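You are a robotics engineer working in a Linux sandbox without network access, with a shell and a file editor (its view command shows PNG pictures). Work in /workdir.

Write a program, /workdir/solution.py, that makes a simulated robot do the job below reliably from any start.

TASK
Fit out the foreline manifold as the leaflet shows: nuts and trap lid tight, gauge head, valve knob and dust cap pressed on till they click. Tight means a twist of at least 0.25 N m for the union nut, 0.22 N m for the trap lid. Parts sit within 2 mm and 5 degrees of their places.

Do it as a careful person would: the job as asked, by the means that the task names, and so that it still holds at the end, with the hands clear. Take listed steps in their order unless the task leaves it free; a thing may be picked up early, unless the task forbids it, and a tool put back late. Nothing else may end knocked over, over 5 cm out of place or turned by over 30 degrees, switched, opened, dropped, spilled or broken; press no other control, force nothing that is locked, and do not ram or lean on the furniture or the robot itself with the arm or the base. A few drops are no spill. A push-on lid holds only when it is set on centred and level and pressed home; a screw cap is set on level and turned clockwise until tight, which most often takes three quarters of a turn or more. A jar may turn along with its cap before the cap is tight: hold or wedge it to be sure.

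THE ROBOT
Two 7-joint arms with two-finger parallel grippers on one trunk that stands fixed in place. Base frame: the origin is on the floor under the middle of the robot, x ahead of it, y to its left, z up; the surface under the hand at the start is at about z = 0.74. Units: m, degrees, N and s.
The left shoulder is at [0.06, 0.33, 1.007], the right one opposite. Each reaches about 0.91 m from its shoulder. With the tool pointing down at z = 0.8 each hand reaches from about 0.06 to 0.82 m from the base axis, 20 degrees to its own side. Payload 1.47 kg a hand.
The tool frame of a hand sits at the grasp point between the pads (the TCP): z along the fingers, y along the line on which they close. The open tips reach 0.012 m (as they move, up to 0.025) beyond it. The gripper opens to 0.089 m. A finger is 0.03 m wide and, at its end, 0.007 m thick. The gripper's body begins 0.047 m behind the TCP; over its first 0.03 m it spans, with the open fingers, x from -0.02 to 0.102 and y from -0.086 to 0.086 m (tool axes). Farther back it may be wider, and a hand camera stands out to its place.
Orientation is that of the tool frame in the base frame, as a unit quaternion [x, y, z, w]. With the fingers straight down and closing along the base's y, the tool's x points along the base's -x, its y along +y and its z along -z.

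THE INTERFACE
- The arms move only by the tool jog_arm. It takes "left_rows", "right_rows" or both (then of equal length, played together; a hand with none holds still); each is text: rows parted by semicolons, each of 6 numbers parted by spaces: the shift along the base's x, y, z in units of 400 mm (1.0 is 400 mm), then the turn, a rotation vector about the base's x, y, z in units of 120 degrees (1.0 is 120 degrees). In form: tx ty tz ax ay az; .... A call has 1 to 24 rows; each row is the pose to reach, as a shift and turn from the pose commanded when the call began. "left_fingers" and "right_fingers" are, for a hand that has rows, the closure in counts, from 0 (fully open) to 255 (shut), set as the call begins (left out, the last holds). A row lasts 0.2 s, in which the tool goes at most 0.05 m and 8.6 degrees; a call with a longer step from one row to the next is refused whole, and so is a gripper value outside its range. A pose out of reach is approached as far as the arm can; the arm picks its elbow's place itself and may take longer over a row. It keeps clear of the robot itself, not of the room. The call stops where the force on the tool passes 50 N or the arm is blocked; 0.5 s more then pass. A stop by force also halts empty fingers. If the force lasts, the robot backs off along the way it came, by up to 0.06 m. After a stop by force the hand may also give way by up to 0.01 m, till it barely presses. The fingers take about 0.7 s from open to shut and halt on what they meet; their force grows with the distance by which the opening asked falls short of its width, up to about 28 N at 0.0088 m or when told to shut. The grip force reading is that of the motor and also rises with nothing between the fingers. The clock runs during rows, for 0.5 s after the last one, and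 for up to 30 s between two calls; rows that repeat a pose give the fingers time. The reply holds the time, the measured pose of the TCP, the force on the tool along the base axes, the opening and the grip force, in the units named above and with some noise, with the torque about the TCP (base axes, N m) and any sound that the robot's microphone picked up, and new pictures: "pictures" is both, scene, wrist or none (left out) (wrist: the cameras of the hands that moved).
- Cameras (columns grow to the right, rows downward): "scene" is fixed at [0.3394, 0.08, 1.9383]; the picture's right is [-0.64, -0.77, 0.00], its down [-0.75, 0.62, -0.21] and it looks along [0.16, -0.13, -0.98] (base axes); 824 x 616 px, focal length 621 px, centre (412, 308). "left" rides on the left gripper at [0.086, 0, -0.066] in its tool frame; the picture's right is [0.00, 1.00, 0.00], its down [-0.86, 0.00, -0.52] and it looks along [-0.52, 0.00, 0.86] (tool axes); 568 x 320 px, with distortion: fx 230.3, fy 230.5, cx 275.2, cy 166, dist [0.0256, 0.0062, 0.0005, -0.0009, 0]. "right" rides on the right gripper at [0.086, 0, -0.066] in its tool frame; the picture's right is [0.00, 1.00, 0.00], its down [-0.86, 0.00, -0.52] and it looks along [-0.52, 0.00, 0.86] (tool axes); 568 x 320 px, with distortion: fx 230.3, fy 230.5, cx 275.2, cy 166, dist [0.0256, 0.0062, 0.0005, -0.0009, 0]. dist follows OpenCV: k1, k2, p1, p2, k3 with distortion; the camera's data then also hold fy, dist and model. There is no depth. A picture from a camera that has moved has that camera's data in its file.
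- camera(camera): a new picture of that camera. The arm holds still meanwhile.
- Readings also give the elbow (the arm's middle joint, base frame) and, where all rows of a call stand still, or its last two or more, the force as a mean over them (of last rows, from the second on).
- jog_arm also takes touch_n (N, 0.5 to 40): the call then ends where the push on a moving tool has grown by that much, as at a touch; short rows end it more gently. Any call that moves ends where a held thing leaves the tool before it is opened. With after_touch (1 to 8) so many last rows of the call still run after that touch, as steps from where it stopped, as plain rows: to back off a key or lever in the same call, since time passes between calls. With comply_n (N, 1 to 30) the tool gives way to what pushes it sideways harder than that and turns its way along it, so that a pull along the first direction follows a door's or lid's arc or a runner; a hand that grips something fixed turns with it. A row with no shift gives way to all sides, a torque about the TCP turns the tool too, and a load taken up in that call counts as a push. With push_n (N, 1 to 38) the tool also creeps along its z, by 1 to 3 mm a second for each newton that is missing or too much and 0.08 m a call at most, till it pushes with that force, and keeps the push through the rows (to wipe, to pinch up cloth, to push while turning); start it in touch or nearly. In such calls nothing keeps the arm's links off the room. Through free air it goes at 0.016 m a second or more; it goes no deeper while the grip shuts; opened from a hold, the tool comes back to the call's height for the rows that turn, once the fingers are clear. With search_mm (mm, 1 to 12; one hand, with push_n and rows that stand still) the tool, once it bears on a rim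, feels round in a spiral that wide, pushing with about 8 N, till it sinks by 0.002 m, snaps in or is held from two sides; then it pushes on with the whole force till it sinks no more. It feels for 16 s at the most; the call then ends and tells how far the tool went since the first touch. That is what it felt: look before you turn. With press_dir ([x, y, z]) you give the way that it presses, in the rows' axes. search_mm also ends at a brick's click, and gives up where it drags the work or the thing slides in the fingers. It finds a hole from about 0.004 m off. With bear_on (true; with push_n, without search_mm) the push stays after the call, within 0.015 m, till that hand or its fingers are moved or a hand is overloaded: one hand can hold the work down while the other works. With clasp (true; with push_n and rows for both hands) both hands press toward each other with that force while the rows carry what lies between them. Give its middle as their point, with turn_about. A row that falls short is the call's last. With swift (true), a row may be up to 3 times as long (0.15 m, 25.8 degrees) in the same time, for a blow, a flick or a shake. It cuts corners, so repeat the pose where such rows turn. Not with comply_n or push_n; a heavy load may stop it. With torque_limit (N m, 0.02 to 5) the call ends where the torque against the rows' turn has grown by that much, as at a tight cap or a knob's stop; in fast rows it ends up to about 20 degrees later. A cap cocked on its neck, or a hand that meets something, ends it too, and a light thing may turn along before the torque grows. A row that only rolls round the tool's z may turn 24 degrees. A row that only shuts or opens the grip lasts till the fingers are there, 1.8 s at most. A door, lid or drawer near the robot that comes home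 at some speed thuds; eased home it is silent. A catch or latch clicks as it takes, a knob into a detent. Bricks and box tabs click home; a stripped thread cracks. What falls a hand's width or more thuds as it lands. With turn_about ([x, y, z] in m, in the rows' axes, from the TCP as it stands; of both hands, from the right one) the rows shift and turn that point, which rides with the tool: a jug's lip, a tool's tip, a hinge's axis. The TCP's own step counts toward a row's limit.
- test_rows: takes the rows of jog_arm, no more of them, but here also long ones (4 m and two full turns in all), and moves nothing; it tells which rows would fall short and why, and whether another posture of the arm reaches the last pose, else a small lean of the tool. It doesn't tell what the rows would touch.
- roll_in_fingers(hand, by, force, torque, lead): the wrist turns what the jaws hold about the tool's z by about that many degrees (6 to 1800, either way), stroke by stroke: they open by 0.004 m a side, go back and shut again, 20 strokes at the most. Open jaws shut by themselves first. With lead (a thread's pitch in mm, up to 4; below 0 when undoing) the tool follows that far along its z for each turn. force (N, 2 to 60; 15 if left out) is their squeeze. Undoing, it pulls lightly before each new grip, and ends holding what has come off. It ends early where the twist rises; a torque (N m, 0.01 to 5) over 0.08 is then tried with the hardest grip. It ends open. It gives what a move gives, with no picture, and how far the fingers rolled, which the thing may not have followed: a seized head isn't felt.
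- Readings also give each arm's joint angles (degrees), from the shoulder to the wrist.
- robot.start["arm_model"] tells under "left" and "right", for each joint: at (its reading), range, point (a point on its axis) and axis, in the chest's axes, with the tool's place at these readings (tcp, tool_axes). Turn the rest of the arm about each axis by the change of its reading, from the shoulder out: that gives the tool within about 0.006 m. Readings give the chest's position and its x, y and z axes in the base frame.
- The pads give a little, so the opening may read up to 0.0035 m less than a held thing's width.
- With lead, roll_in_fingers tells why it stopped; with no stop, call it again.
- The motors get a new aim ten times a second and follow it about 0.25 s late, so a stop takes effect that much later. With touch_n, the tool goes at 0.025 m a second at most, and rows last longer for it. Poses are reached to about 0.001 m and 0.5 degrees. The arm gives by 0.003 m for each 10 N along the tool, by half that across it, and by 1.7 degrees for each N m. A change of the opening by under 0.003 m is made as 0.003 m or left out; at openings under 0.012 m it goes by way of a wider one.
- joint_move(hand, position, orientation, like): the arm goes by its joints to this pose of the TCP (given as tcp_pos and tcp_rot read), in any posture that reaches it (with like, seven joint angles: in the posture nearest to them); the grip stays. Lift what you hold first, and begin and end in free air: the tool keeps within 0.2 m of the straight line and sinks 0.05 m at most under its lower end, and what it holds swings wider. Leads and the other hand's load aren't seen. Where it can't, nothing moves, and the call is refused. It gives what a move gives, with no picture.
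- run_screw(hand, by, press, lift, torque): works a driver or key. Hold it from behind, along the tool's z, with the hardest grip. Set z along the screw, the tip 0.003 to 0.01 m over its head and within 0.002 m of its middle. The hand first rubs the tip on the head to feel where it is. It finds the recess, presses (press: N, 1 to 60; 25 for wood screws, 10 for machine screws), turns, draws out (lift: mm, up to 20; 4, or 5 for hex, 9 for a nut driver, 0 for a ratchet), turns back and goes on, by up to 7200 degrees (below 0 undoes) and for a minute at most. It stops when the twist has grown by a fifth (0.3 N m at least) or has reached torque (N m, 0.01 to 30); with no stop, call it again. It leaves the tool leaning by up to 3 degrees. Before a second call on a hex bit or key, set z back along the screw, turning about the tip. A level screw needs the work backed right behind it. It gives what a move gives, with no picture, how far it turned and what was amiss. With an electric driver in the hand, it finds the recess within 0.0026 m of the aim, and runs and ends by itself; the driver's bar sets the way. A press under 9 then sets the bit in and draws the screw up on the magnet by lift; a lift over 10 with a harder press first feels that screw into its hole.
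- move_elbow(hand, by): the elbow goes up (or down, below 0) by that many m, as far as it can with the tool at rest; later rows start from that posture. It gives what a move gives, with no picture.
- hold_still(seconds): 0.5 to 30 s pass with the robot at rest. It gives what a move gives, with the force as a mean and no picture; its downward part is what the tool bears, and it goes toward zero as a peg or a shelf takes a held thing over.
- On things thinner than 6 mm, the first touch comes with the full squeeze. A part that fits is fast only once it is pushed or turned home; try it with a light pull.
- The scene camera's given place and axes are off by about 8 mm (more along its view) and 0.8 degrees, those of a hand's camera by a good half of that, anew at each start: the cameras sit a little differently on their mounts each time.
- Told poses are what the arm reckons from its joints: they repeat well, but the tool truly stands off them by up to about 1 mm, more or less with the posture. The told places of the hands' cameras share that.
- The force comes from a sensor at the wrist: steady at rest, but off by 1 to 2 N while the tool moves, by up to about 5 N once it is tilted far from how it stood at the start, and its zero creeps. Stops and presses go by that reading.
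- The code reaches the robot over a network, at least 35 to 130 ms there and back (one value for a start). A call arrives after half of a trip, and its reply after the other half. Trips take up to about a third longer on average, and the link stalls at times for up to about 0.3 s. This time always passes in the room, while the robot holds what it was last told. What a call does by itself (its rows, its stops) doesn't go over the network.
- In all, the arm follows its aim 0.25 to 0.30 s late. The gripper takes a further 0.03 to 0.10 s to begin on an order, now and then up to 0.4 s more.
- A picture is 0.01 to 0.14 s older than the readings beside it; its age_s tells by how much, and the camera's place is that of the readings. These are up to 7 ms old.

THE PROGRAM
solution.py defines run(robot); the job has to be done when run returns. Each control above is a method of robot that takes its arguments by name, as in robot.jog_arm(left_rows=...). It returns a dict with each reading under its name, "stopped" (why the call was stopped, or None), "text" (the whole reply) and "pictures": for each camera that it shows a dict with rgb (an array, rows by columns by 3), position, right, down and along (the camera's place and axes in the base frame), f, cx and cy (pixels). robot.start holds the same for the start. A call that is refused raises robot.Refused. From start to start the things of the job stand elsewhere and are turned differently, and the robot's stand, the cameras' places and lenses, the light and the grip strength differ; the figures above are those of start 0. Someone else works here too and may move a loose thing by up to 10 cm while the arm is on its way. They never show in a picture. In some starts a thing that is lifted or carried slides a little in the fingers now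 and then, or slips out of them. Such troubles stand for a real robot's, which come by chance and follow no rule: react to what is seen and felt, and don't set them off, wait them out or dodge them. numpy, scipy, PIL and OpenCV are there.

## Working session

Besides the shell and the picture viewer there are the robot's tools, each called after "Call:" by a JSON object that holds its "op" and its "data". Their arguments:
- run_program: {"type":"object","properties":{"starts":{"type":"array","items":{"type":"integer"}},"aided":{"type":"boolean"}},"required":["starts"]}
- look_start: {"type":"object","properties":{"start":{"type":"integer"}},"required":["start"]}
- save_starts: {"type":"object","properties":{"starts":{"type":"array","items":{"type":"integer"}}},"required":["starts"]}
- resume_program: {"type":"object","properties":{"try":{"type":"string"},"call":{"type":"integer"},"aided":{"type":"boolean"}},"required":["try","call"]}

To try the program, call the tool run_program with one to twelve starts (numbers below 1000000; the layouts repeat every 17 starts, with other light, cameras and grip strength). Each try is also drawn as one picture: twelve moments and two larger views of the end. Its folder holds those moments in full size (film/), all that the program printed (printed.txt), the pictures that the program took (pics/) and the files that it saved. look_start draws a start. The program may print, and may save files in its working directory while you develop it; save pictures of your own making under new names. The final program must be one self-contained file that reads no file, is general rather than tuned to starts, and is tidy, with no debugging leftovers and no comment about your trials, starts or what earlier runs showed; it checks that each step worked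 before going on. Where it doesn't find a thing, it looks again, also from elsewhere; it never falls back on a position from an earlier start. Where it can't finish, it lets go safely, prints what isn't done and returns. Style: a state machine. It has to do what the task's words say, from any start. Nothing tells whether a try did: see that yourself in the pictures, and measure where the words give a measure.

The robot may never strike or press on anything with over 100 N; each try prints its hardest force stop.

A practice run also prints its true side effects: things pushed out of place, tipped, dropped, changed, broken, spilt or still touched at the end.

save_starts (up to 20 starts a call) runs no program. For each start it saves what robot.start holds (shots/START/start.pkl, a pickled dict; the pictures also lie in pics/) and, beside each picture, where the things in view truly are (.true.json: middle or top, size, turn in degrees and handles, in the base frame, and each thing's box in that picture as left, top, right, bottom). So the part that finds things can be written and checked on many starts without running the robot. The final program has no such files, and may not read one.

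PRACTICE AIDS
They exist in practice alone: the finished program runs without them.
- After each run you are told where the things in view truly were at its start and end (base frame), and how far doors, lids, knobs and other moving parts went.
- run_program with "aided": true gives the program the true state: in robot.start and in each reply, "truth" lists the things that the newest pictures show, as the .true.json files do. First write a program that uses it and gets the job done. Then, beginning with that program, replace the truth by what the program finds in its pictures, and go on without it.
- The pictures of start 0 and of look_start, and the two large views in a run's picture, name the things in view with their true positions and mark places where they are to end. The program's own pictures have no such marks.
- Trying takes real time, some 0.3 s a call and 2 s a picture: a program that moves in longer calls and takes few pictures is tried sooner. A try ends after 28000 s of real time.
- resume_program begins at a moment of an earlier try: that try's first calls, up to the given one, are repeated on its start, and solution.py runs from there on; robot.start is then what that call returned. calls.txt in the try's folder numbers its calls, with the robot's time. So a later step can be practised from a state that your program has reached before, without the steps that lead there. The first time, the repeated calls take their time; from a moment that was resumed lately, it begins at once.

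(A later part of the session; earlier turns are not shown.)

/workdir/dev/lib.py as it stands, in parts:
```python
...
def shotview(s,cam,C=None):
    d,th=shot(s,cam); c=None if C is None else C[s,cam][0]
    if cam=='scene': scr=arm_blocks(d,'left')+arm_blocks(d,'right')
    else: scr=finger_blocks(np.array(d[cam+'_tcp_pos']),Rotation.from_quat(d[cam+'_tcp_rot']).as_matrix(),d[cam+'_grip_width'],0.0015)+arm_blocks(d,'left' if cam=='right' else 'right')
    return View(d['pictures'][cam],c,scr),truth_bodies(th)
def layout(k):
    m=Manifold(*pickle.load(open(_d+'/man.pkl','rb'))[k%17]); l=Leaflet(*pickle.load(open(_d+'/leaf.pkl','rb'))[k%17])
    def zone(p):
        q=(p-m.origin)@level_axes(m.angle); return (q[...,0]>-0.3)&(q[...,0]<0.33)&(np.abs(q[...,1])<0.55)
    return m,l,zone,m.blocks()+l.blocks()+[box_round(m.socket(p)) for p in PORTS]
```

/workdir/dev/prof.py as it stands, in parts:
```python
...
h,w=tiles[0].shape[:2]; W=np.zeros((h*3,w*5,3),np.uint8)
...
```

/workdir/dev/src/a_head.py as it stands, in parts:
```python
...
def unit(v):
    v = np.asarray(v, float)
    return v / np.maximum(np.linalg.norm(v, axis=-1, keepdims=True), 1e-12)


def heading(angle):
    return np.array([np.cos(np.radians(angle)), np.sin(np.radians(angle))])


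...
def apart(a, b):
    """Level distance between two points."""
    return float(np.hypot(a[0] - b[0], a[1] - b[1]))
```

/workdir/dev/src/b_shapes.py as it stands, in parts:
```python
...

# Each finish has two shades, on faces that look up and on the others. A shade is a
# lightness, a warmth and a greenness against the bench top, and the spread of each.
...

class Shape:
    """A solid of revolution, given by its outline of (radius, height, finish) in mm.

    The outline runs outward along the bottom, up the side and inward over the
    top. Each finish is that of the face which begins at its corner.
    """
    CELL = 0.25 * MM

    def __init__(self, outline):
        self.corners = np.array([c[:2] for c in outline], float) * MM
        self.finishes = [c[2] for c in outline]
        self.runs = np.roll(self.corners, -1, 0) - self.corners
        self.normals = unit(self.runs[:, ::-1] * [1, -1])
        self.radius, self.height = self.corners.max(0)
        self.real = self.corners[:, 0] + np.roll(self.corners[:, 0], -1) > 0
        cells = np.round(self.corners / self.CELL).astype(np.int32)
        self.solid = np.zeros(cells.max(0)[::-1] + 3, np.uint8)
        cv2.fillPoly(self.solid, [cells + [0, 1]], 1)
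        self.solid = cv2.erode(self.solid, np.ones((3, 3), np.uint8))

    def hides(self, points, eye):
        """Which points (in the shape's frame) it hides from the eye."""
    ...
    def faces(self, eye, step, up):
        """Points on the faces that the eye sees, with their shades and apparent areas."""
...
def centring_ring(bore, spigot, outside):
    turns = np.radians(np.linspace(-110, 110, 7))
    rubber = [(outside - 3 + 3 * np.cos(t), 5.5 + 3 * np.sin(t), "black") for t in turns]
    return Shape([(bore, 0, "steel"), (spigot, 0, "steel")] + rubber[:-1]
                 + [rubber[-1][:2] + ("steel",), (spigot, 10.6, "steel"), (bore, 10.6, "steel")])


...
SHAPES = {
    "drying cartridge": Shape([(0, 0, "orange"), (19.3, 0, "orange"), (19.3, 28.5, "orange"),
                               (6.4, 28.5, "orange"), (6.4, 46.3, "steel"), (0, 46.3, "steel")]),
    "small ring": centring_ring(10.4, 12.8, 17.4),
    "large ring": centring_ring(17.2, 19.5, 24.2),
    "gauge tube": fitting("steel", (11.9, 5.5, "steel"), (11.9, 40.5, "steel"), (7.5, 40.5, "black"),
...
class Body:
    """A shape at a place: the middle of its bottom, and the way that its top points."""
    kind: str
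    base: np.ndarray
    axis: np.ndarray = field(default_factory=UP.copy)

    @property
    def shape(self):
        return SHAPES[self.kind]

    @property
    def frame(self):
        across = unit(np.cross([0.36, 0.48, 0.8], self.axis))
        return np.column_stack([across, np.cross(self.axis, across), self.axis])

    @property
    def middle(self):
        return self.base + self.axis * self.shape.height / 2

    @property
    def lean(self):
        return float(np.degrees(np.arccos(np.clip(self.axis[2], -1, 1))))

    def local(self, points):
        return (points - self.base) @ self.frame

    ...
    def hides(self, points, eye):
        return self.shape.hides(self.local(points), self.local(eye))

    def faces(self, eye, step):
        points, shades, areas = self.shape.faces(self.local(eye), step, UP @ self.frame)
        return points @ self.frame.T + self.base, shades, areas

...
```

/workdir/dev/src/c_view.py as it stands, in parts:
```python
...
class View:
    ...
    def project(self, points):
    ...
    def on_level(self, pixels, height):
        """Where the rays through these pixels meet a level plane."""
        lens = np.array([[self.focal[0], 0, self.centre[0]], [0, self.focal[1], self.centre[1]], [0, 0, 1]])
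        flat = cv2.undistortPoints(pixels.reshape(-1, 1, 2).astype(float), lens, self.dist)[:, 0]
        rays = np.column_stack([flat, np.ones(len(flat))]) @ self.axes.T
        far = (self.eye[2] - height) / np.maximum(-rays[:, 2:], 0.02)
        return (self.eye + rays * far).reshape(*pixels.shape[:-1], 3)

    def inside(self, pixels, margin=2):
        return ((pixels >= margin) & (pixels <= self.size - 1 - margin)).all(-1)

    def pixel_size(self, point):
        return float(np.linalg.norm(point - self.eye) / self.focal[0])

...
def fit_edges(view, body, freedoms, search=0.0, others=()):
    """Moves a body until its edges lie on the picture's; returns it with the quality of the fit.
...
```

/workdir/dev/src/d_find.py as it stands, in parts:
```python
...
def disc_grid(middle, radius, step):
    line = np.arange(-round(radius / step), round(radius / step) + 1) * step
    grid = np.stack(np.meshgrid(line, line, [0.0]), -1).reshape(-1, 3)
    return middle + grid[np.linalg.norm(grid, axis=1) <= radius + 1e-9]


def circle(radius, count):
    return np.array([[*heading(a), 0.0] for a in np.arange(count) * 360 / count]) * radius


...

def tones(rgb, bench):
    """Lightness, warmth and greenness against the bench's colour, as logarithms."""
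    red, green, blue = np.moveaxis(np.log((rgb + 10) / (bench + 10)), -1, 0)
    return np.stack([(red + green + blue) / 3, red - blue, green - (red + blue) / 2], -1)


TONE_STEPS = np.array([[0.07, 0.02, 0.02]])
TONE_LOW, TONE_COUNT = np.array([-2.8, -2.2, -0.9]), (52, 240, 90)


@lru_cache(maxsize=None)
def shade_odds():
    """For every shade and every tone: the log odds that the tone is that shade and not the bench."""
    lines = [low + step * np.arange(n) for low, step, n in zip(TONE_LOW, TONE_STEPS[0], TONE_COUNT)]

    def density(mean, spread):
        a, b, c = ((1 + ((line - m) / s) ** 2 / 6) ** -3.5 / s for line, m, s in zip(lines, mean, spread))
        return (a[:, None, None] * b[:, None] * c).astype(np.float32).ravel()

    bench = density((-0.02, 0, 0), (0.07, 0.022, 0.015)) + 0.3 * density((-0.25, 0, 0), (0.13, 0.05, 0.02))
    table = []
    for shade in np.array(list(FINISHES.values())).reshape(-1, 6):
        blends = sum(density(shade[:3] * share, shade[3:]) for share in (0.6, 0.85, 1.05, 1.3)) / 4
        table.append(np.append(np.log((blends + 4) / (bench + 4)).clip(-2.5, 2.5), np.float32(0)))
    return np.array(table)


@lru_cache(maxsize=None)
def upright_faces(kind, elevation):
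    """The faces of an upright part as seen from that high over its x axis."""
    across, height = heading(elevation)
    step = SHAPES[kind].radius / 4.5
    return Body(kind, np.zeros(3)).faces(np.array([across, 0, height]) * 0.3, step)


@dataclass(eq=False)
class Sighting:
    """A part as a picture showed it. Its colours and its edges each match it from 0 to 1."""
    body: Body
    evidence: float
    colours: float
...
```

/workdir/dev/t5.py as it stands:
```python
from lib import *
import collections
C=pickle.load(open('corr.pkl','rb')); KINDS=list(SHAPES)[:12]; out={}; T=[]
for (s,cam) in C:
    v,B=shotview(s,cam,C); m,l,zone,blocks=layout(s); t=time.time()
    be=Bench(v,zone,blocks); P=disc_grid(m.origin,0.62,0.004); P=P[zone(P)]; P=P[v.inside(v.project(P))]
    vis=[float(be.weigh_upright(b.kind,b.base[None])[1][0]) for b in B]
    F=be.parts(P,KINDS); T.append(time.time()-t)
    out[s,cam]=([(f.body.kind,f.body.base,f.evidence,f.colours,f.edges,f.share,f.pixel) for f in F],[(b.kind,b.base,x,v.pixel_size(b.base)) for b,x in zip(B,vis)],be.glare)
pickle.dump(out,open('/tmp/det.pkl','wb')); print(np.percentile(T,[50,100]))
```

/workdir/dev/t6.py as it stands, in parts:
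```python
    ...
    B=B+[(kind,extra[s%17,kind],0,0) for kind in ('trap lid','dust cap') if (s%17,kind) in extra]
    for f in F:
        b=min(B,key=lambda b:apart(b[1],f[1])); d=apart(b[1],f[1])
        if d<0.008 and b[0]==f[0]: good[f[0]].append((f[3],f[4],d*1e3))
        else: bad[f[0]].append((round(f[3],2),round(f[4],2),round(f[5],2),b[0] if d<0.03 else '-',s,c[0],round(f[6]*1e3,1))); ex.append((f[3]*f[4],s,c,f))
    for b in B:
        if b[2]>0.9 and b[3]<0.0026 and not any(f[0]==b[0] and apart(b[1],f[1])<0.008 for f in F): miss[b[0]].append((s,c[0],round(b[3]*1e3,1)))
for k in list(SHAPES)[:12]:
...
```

View /tmp/a.png

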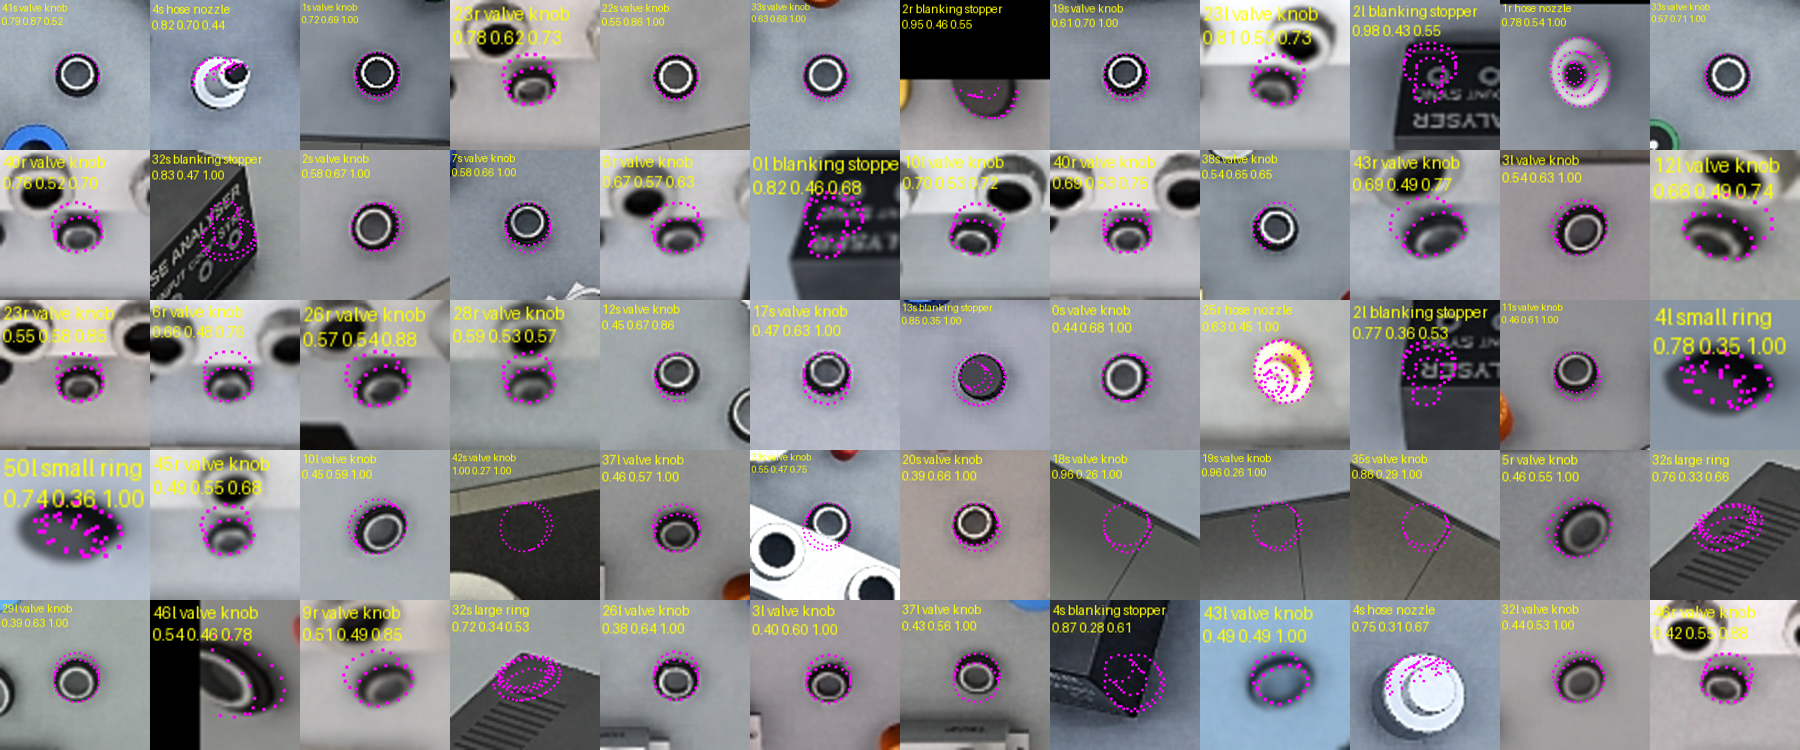

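```bash
cd /workdir/dev; cp src/d_find.py /tmp/d_find_lut.py; python - <<'E'
s=open('src/d_find.py').read()
a=s.index('def tones')
s=s[:a]+'''def tones(rgb, bench):
    """Lightness, warmth and greenness against the bench's own colour."""
    red, green, blue = np.moveaxis((rgb + 5) / (bench + 5) - 1, -1, 0)
    return np.stack([(red + green + blue) / 3, 2 * (red - blue), 3 * green - 1.5 * (red + blue)], -1)


def pattern(body, eye):
    """Points on a body and on the bench round it, with their expected tones and apparent areas."""
    step = (body.shape.radius + 10 * MM) / 8
    points, shades, areas = body.faces(eye, step)
    floor = disc_grid(body.middle * [1, 1, 0] + UP * (body.middle[2] - body.stature / 2),
                      body.spread + 14 * MM, 1.3 * step)
    floor = floor[~body.hides(floor, eye)]
    gap = np.linalg.norm(floor - body.middle, axis=1) * 0 + np.hypot(*(floor - body.middle)[:, :2].T) - body.spread
    shadow = np.interp(gap, [-0.008, 0, 0.005, 0.014], [-0.3, -0.2, -0.11, -0.04]) * (0.6 + 25 * body.stature)
    return (np.concatenate([points, floor]), np.concatenate([SHADES[shades], np.outer(shadow, [1, 0, 0])]),
            np.concatenate([areas, (1.3 * step) ** 2 * unit(eye - floor)[:, 2]]), len(points))


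@lru_cache(maxsize=None)
def upright_pattern(kind, elevation):
    """The pattern of an upright part as seen from that high over its x axis."""
    across, height = heading(elevation)
    return pattern(Body(kind, np.zeros(3)), np.array([across, 0, height]) * 0.3)


@dataclass(eq=False)
class Sighting:
    """A part as a picture showed it. Its colours and its edges each match it from 0 to 1."""
    body: Body
    colours: float
    edges: float = 0.0
    share: float = 1.0
    pixel: float = 0.0


class Bench:
    """A view of the bench: which pixels show it, and their tones against its bare top."""

    def __init__(self, view, zone, blocks):
        self.view, size = view, tuple(view.size)
        small = cv2.resize(view.rgb, tuple(view.size // 2), interpolation=cv2.INTER_AREA)
        pixels = np.stack(np.meshgrid(*(np.arange(n) * 2 + 0.5 for n in view.size // 2)), -1)
        floor = view.on_level(pixels, BENCH)
        shown = zone(floor)
        for block in [*view.screens, *blocks]:
            shown[shown] = ~block.hides(floor[shown], view.eye)
        top = np.median(small[shown], 0) if shown.any() else np.full(3, 150.0)
        self.glare = top.min() > 243
        blur = 0.005 * view.focal[0] / (view.eye[2] - BENCH)
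        for spread in (0.28, 0.2, 0.16):
            like = shown * np.exp(-(tones(small, top) ** 2).sum(2) / spread ** 2)
            sums = cv2.resize(np.dstack([small * like[..., None], like]), tuple(view.size // 8),
                              interpolation=cv2.INTER_AREA)
            sums = cv2.resize(cv2.GaussianBlur(sums, (0, 0), blur), small.shape[1::-1])
            top = (sums[..., :3] + 0.01 * top) / (sums[..., 3:] + 0.01)
        shown = cv2.resize(shown.astype(np.uint8), size, interpolation=cv2.INTER_NEAREST)
        self.shown = np.pad(shown, 1)
        self.tones = np.pad(tones(cv2.GaussianBlur(view.rgb, (0, 0), 0.55), cv2.resize(top, size)),
                            ((1, 1), (1, 1), (0, 0))).astype(np.float32)

    def cells(self, points):
        pixels = np.round(self.view.project(points)).clip(-1, self.view.size).astype(int) + 1
        return pixels[..., 1], pixels[..., 0]

    def match(self, points, expected, areas, count):
        """How much of what shows at these points the expected tones explain, and the share on show."""
        cells = self.cells(points)
        weights, seen = self.shown[cells] * areas, self.tones[cells]
        share = weights[..., :count].sum(-1) / areas[:count].sum()
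        both = (np.einsum("...k,...k", seen, expected) * weights).sum(-1)
        model = weights @ (expected ** 2).sum(1) + 1e-12
        picture = ((np.einsum("...k,...k", seen, seen) + 0.003) * weights).sum(-1) + 1e-12
        gain = (both / model).clip(0.7, 1.35)
        return (2 * gain * both - gain ** 2 * model) / picture * np.minimum(1, 0.25 + share), share

    def match_upright(self, kind, places):
        sight = self.view.eye - places - UP * SHAPES[kind].height / 2
        across = np.hypot(sight[:, 0], sight[:, 1])
        elevations = np.round(np.degrees(np.arctan2(sight[:, 2], across)) / 8) * 8
        toward = sight * [1, 1, 0] / np.maximum(across, 1e-6)[:, None]
        frames = np.stack([toward, np.cross(UP, toward), np.broadcast_to(UP, toward.shape)], 1)
        colours, share = np.zeros((2, len(places)))
        for elevation in np.unique(elevations):
            some = elevations == elevation
            points, *rest = upright_pattern(kind, elevation)
            colours[some], share[some] = self.match(places[some, None] + points @ frames[some], *rest)
        return colours, share

    def odd_places(self, places):
        """Those of the places over which something else than the bench shows."""
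        odd = (self.shown > 0) & ((np.linalg.norm(self.tones, axis=2) > 0.22) | (self.tones[..., 0] > 0.09))
        probes = np.concatenate([circle(r, 6) + UP * z for r, z in ((0.005, 0.02), (0.014, 0.008))])
        rim = self.cells(places[:, None] + circle(0.05, 12))
        return places[(odd[self.cells(places[:, None] + probes)].sum(1) >= 5) & (odd[rim].sum(1) < 9)]

    def strike_out(self, body):
        pixels = self.view.project(body.edges(self.view.eye, 3 * MM)[0]) + 1
        mask = np.zeros(self.shown.shape, np.uint8)
        cv2.fillConvexPoly(mask, cv2.convexHull(np.round(pixels).astype(np.int32)), 1)
        self.shown[cv2.dilate(mask, np.ones((5, 5), np.uint8)) > 0] = 0

    def parts(self, places, kinds):
        """The upright parts that stand on these places, the plainest first."""
        places, guesses, found = self.odd_places(places), [], []
        for kind in kinds if len(places) else ():
            colours = self.match_upright(kind, places)[0]
            left = np.flatnonzero(colours > 0.1)
            while len(left) and sum(guess[1] == kind for guess in guesses) < 12:
                best = places[left[colours[left].argmax()]]
                near = disc_grid(best, 4 * MM, MM)
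                fine = self.match_upright(kind, near)[0]
                guesses.append((fine.max(), kind, near[fine.argmax()]))
                left = left[np.linalg.norm(places[left] - best, axis=1) > 0.025]
        for _, kind, place in sorted(guesses, key=lambda guess: -guess[0]):
            body = Body(kind, place)
            if any(apart(place, s.body.base) < 0.85 * (body.spread + s.body.spread) for s in found):
                continue
            colours, share = (float(v[0]) for v in self.match_upright(kind, place[None]))
            if share > 0.4 and colours > 0.25:
                body, edges = fit_edges(self.view, body, LEVEL * 2 * MM, 3 * MM,
                                        [s.body for s in found if apart(s.body.base, place) < 0.09])
                found.append(Sighting(body, colours, edges, share, self.view.pixel_size(place)))
                self.strike_out(body)
        return found
'''
s=s.replace("np.linalg.norm(floor - body.middle, axis=1) * 0 + ","")
open('src/d_find.py','w').write(s)
s=open('src/b_shapes.py').read()
s=s.replace('''    def local(self''','''    @property
    def stature(self):
        """How high it stands as it lies."""
        upright = abs(self.axis[2])
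        return self.shape.height * upright + 2 * self.shape.radius * np.sqrt(max(0.0, 1 - upright ** 2))

    @property
    def spread(self):
        """How far it reaches from its middle, seen from above."""
        return float(np.hypot(self.shape.radius, self.shape.height / 2 * np.hypot(*self.axis[:2])))

    def local(self''')
a=s.index('# Each finish has'); b=s.index('class Shape:')
s=s[:a]+'''# Each finish has two shades: that of faces which look up, and that of the others.
# A shade is a lightness, a warmth and a greenness against the bench top.
FINISHES = {
    "steel": ((0.16, 0.05, 0.00), (-0.40, 0.02, 0.01)),
    "white": ((0.17, 0.09, 0.01), (-0.20, 0.115, 0.015)),
    "slate": ((-0.55, 0.02, -0.01), (-0.8, -0.02, -0.01)),
    "black": ((-0.75, -0.02, 0.00), (-0.8, -0.04, -0.01)),
    "brass": ((0.00, 0.70, 0.21), (-0.62, 1.20, 0.34)),
    "orange": ((-0.35, 1.25, 0.14), (-1.00, 1.55, 0.02)),
    "red": ((-0.4, 1.3, -0.9), (-0.6, 1.0, -0.7)),
    "green": ((-0.36, -0.14, 0.37), (-1.22, -0.22, 0.50)),
    "blue": ((-0.33, -0.98, 0.03), (-1.25, -1.18, -0.09)),
}
SHADES = np.array(list(FINISHES.values())).reshape(-1, 3)


'''+s[b:]
open('src/b_shapes.py','w').write(s)
E
cat > t4.py <<'E'
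from lib import *
import collections
C=pickle.load(open('corr.pkl','rb')); D=collections.defaultdict(list); X=pickle.load(open('extra.pkl','rb')); S=collections.defaultdict(list)
for (s,cam) in C:
    v,B=shotview(s,cam,C); m,l,zone,blocks=layout(s); B+=[Body(k,X[s%17,k]) for k in ('trap lid','dust cap')]
    be=Bench(v,zone,blocks)
    if be.glare: continue
    for b in B:
        if not v.inside(v.project(b.middle),15) or v.pixel_size(b.middle)>0.0022: continue
        p,f,a=b.faces(v.eye,0.002); c=be.cells(p)
        if be.shown[c].mean()<0.97 or any(o is not b and o.hides(p,v.eye).any() for o in B if apart(o.base,b.base)<0.12): continue
        for k in set(f): D[k].append(np.c_[be.tones[c][f==k],a[f==k]]); D[k,b.kind].append(D[k][-1])
        P,e,a,n=pattern(b,v.eye); P=P[n:]; c=be.cells(P); g=np.hypot(*(P-b.base)[:,:2].T)-b.spread; S[b.kind].append(np.c_[g,be.tones[c][:,0]][be.shown[c]>0])
def st(k):
    X=np.concatenate(D[k]); w=X[:,3]/X[:,3].sum(); mu=w@X[:,:3]; return mu.round(2),np.sqrt(w@(X[:,:3]-mu)**2).round(2)
for k in range(18): print(list(FINISHES)[k//2],*st(k),[(q[1][:8],float(st(q)[0][0])) for q in D if isinstance(q,tuple) and q[0]==k])
for k,X in S.items():
    X=np.concatenate(X); print(k,[round(float(np.median(X[(X[:,0]>=a)&(X[:,0]<b),1])),2) if ((X[:,0]>=a)&(X[:,0]<b)).any() else None for a,b in ((-.03,-.006),(0,.003),(.003,.007),(.007,.014))])
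E
python t4.py
```

```text
steel [0.24 0.12 0.01] [0.27 0.12 0.03] [('small ri', -0.0), ('gauge tu', 0.2), ('valve ho', 0.21), ('drying c', 0.15), ('large ri', -0.03), ('trap lid', 0.42)]
steel [-0.36  0.02  0.  ] [0.24 0.06 0.02] [('small ri', -0.47), ('gauge tu', -0.22), ('large ri', -0.46), ('trap lid', -0.26)]
white [0.19 0.2  0.03] [0.12 0.06 0.02] [('hose noz', 0.19), ('gauge he', 0.19)]
white [-0.15  0.19  0.03] [0.18 0.06 0.02] [('hose noz', -0.15)]
slate [-0.5   0.03 -0.01] [0.12 0.03 0.01] [('hose noz', -0.44), ('valve kn', -0.5)]
slate [-0.75 -0.01 -0.01] [0.14 0.03 0.02] [('valve kn', -0.75)]
black [-0.65 -0.01  0.03] [0.19 0.04 0.12] [('small ri', -0.6), ('gauge tu', -0.59), ('large ri', -0.63), ('gauge he', -0.66), ('blanking', -0.74)]
black [-0.71 -0.01 -0.01] [0.21 0.03 0.01] [('small ri', -0.65), ('gauge tu', -0.51), ('large ri', -0.64), ('blanking', -0.83)]
brass [0.06 1.13 0.43] [0.21 0.39 0.15] [('valve ho', 0.06)]
brass [-0.32  1.22  0.33] [0.18 0.42 0.13] [('valve ho', -0.32)]
orange [-0.19  1.74 -0.08] [0.1  0.33 0.12] [('drying c', -0.19)]
orange [-0.55  1.13 -0.3 ] [0.14 0.41 0.11] [('drying c', -0.55)]
red [-0.24  1.44 -0.99] [0.09 0.3  0.19] [('dust cap', -0.24)]
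red [-0.61  0.81 -0.59] [0.13 0.31 0.21] [('dust cap', -0.61)]
green [-0.3  -0.16  0.77] [0.09 0.04 0.18] [('gauge he', -0.3)]
green [-0.68 -0.11  0.46] [0.13 0.05 0.21] [('gauge he', -0.68)]
blue [-0.16 -1.5  -0.16] [0.17 0.34 0.15] [('union nu', -0.16)]
blue [-0.66 -0.71 -0.21] [0.14 0.3  0.07] [('union nu', -0.66)]
small ring [-0.48, -0.2, -0.07, -0.01]
gauge tube [None, -0.19, -0.09, -0.04]
valve housing [None, -0.2, -0.09, -0.04]
hose nozzle [None, -0.14, -0.08, -0.04]
drying cartridge [None, -0.33, -0.21, -0.12]
large ring [-0.3, -0.27, -0.11, -0.02]
union nut [-0.67, -0.46, -0.23, -0.1]
trap lid [None, -0.28, -0.23, -0.11]
gauge head [None, -0.41, -0.22, -0.12]
valve knob [None, -0.28, -0.14, -0.06]
dust cap [None, -0.27, -0.14, -0.06]
blanking stopper [None, -0.28, -0.09, -0.03]
```

```bash
cd /workdir/dev; python - <<'E'
s=open('src/b_shapes.py').read()
a=s.index('FINISHES = {'); b=s.index('SHADES =')
s=s[:a]+'''FINISHES = {
    "steel": ((0.26, 0.11, 0.01), (-0.25, 0.03, 0.00)),
    "rim": ((0.08, 0.08, 0.00), (-0.47, 0.02, 0.00)),
    "white": ((0.19, 0.20, 0.03), (-0.15, 0.19, 0.03)),
    "slate": ((-0.50, 0.03, 0.00), (-0.75, 0.00, 0.00)),
    "black": ((-0.70, 0.00, 0.00), (-0.78, 0.00, 0.00)),
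    "brass": ((0.06, 1.13, 0.43), (-0.32, 1.22, 0.33)),
    "orange": ((-0.19, 1.74, -0.08), (-0.55, 1.13, -0.30)),
    "red": ((-0.24, 1.44, -0.99), (-0.61, 0.81, -0.59)),
    "green": ((-0.30, -0.16, 0.77), (-0.68, -0.11, 0.46)),
    "blue": ((-0.16, -1.50, -0.16), (-0.66, -0.71, -0.21)),
}
'''+s[b:]
s=s.replace('''    return Shape([(bore, 0, "steel"), (spigot, 0, "steel")] + rubber[:-1]
                 + [rubber[-1][:2] + ("steel",), (spigot, 10.6, "steel"), (bore, 10.6, "steel")])''','''    return Shape([(bore, 0, "rim"), (spigot, 0, "rim")] + rubber[:-1]
                 + [rubber[-1][:2] + ("rim",), (spigot, 10.6, "rim"), (bore, 10.6, "rim")])''')
s=s.replace('''        self.real =''','''        self.wall = self.corners[self.corners[:, 0] > 0.85 * self.radius, 1].max()
        self.real =''')
open('src/b_shapes.py','w').write(s)
s=open('src/d_find.py').read()
a=s.index('    gap = np.hypot'); b=s.index('    return (np.concatenate([points, floor])')
s=s[:a]+'''    gap = (np.hypot(*(floor - body.middle)[:, :2].T) - body.spread) / MM
    out, wall = np.maximum(gap, 0), body.shape.wall / MM
    shadow = np.where(gap < -4, -0.72, -0.55) * wall / (wall + 6 + 2 * out + 0.6 * out ** 2)
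'''+s[b:]
open('src/d_find.py','w').write(s)
E
sed -i 's/f.evidence/0/; s/be.weigh_upright/be.match_upright/' t5.py; python t5.py; python t6.py 48
```

```text
[1.2496 2.6669]
drying cartridge 111 col [0.68 0.77 0.92] edge [0.4  0.46 0.64] err [0.6 3.2] MISS 0 [] BAD 1 1
small ring 348 col [0.61 0.7  0.82] edge [0.44 0.5  0.72] err [0.5 3.1] MISS 69 [(1, 'r', 2.3), (1, 'r', 2.0), (2, 'r', 2.0), (3, 'r', 2.3)] BAD 84 14
large ring 99 col [0.72 0.74 0.82] edge [0.49 0.51 0.68] err [0.7 3.1] MISS 3 [(13, 'l', 2.5), (32, 'l', 2.5), (43, 'l', 2.5)] BAD 72 1
gauge tube 82 col [0.39 0.45 0.68] edge [0.35 0.43 0.61] err [0.5 2.3] MISS 1 [(0, 'r', 2.5)] BAD 48 1
valve housing 96 col [0.56 0.68 0.89] edge [0.36 0.42 0.6 ] err [0.6 6.4] MISS 0 [] BAD 32 2
blanking stopper 78 col [0.8  0.93 0.95] edge [0.32 0.4  0.6 ] err [1.1 4.6] MISS 0 [] BAD 113 4
hose nozzle 104 col [0.48 0.52 0.7 ] edge [0.36 0.39 0.57] err [0.6 3. ] MISS 1 [(17, 'r', 2.5)] BAD 10 1
union nut 472 col [0.63 0.8  0.91] edge [0.4  0.46 0.66] err [0.4 4.2] MISS 0 [] BAD 2 0
trap lid 83 col [0.33 0.63 0.76] edge [0.34 0.41 0.53] err [0.5 5.4] MISS 0 [] BAD 2 0
gauge head 107 col [0.68 0.85 0.91] edge [0.42 0.53 0.67] err [0.4 1.8] MISS 0 [] BAD 23 0
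valve knob 86 col [0.77 0.88 0.94] edge [0.36 0.48 0.68] err [0.8 3.4] MISS 1 [(6, 'r', 2.2)] BAD 747 124
dust cap 87 col [0.68 0.75 0.93] edge [0.   0.42 0.7 ] err [0.4 2.1] MISS 0 [] BAD 64 9
```

View /tmp/a.png

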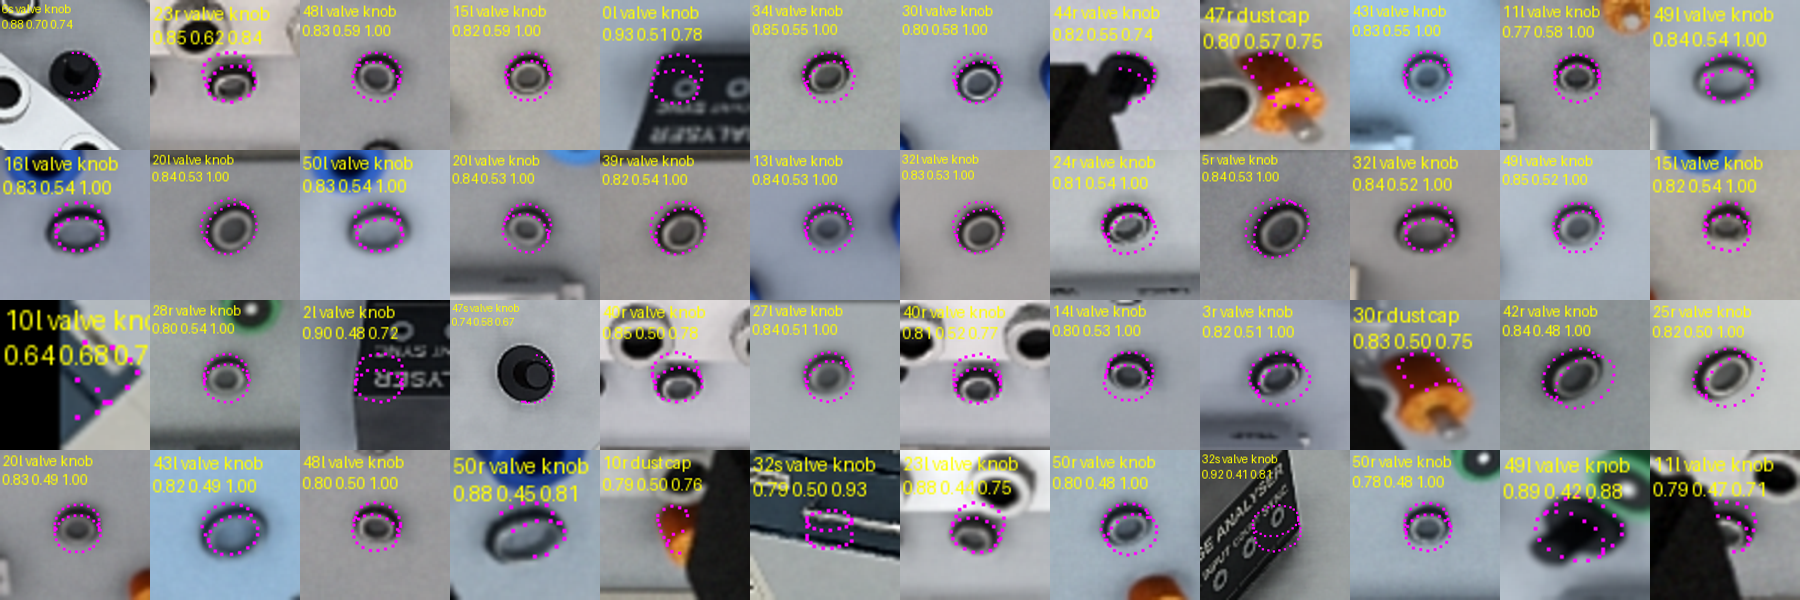

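```bash
cd /workdir/dev
python - <<'E'
s=open('src/d_find.py').read()
s=s.replace('''        shown = zone(floor)
        for block in [*view.screens, *blocks]:
            shown[shown] = ~block.hides(floor[shown], view.eye)
        top = np.median(small[shown], 0) if shown.any() else np.full(3, 150.0)
''','''        shown = np.linalg.norm(floor - view.eye, axis=2) < 4 * MM * view.focal[0]
        for block in [*view.screens, *blocks]:
            shown[shown] = ~block.hides(floor[shown], view.eye)
        bare = shown & zone(floor)
        top = np.median(small[bare], 0) if bare.any() else np.full(3, 150.0)
''').replace("like = shown * np.exp","like = bare * np.exp")
a=s.index('    def parts(self')
s=s[:a]+'''    def sighting(self, body, colours, share, found):
        others = [s.body for s in found if apart(s.body.base, body.base) < 0.09]
        body, edges = fit_edges(self.view, body, LEVEL * 2 * MM, 3 * MM, others)
        return Sighting(body, colours / USUAL_MATCH[body.kind], edges, share, self.view.pixel_size(body.base))

    def parts(self, places, kinds):
        """The upright parts that stand on these places, the plainest first."""
        places, guesses, found = self.odd_places(places), [], []
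        for kind in kinds if len(places) else ():
            colours = self.match_upright(kind, places)[0]
            left = np.flatnonzero(colours > 0.3 * USUAL_MATCH[kind])
            while len(left) and sum(guess[1].kind == kind for guess in guesses) < 12:
                best = places[left[colours[left].argmax()]]
                near = disc_grid(best, 3 * MM, MM)
                fine = self.match_upright(kind, near)[0]
                guesses.append((fine.max() / USUAL_MATCH[kind], Body(kind, near[fine.argmax()])))
                left = left[np.linalg.norm(places[left] - best, axis=1) > 0.025]
        guesses.sort(key=lambda guess: -guess[0])
        while guesses and guesses[0][0] > 0.55:
            (plainest, first), rivals = guesses[0], []
            for score, body in guesses:
                if score > plainest - 0.15 and touching(body, first):
                    colours, share = self.match_upright(body.kind, body.base[None])
                    rivals.append(self.sighting(body, float(colours[0]), float(share[0]), found))
            best = max(rivals, key=lambda sighting: sighting.worth)
            guesses = guesses[1:]
            if best.share > 0.5 and best.colours > 0.55 and best.edges > 0.3:
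                found.append(best)
                self.strike_out(best.body)
                guesses = [guess for guess in guesses if not touching(guess[1], best.body)]
        return found
'''
s=s.replace('''    share: float = 1.0
    pixel: float = 0.0
''','''    share: float
    pixel: float

    @property
    def worth(self):
        return self.colours + 0.4 * self.edges


def touching(one, other):
    return apart(one.middle, other.middle) < 0.85 * (one.spread + other.spread)
''').replace("    edges: float = 0.0\n","    edges: float\n")
s=s.replace('''def tones(''','''USUAL_MATCH = {"drying cartridge": 0.92, "small ring": 0.84, "large ring": 0.84, "gauge tube": 0.72,
               "valve housing": 0.89, "blanking stopper": 0.94, "hose nozzle": 0.74, "union nut": 0.91,
               "trap lid": 0.76, "gauge head": 0.91, "valve knob": 0.95, "dust cap": 0.94}


def tones(''',1)
open('src/d_find.py','w').write(s)
s=open('t6.py').read()
s=s.replace("    for f in F:\n","    for f in F:\n        if f[6]>(0.0026 if c=='scene' else 0.0018): continue\n").replace("b[3]<0.0026","b[3]<(0.0026 if c=='scene' else 0.0018)")
open('t6.py','w').write(s)
E
python t5.py; python t6.py 36
```

```text
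[2.4851 5.8334]
drying cartridge 33 col [0.73 0.8  1.02] edge [0.57 0.61 0.7 ] err [0.4 1.5] MISS 0 [] BAD 0 0
small ring 119 col [0.76 0.82 0.98] edge [0.6  0.67 0.84] err [0.3 0.8] MISS 0 [] BAD 1 0
large ring 28 col [0.76 0.86 0.98] edge [0.67 0.68 0.83] err [0.3 1.2] MISS 0 [] BAD 2 0
gauge tube 26 col [0.76 0.81 0.96] edge [0.45 0.5  0.67] err [0.7 2. ] MISS 1 [(50, 's', 1.2)] BAD 0 0
valve housing 23 col [0.75 0.8  1.  ] edge [0.47 0.53 0.64] err [0.6 1.6] MISS 0 [] BAD 0 0
blanking stopper 20 col [0.71 0.96 1.02] edge [0.35 0.52 0.64] err [0.8 6.2] MISS 0 [] BAD 3 0
hose nozzle 29 col [0.79 0.86 1.02] edge [0.45 0.48 0.63] err [0.3 0.6] MISS 0 [] BAD 0 0
union nut 136 col [0.78 0.88 1.  ] edge [0.49 0.58 0.73] err [0.4 1.4] MISS 0 [] BAD 0 0
trap lid 26 col [0.83 0.86 1.01] edge [0.44 0.46 0.56] err [0.5 1.6] MISS 0 [] BAD 0 0
gauge head 33 col [0.93 0.95 1.  ] edge [0.54 0.57 0.7 ] err [0.4 0.9] MISS 0 [] BAD 0 0
valve knob 27 col [0.88 0.96 0.99] edge [0.53 0.56 0.75] err [0.4 1.6] MISS 0 [] BAD 17 2
dust cap 24 col [0.92 0.94 0.99] edge [0.58 0.6  0.72] err [0.4 1.2] MISS 0 [] BAD 2 1
```

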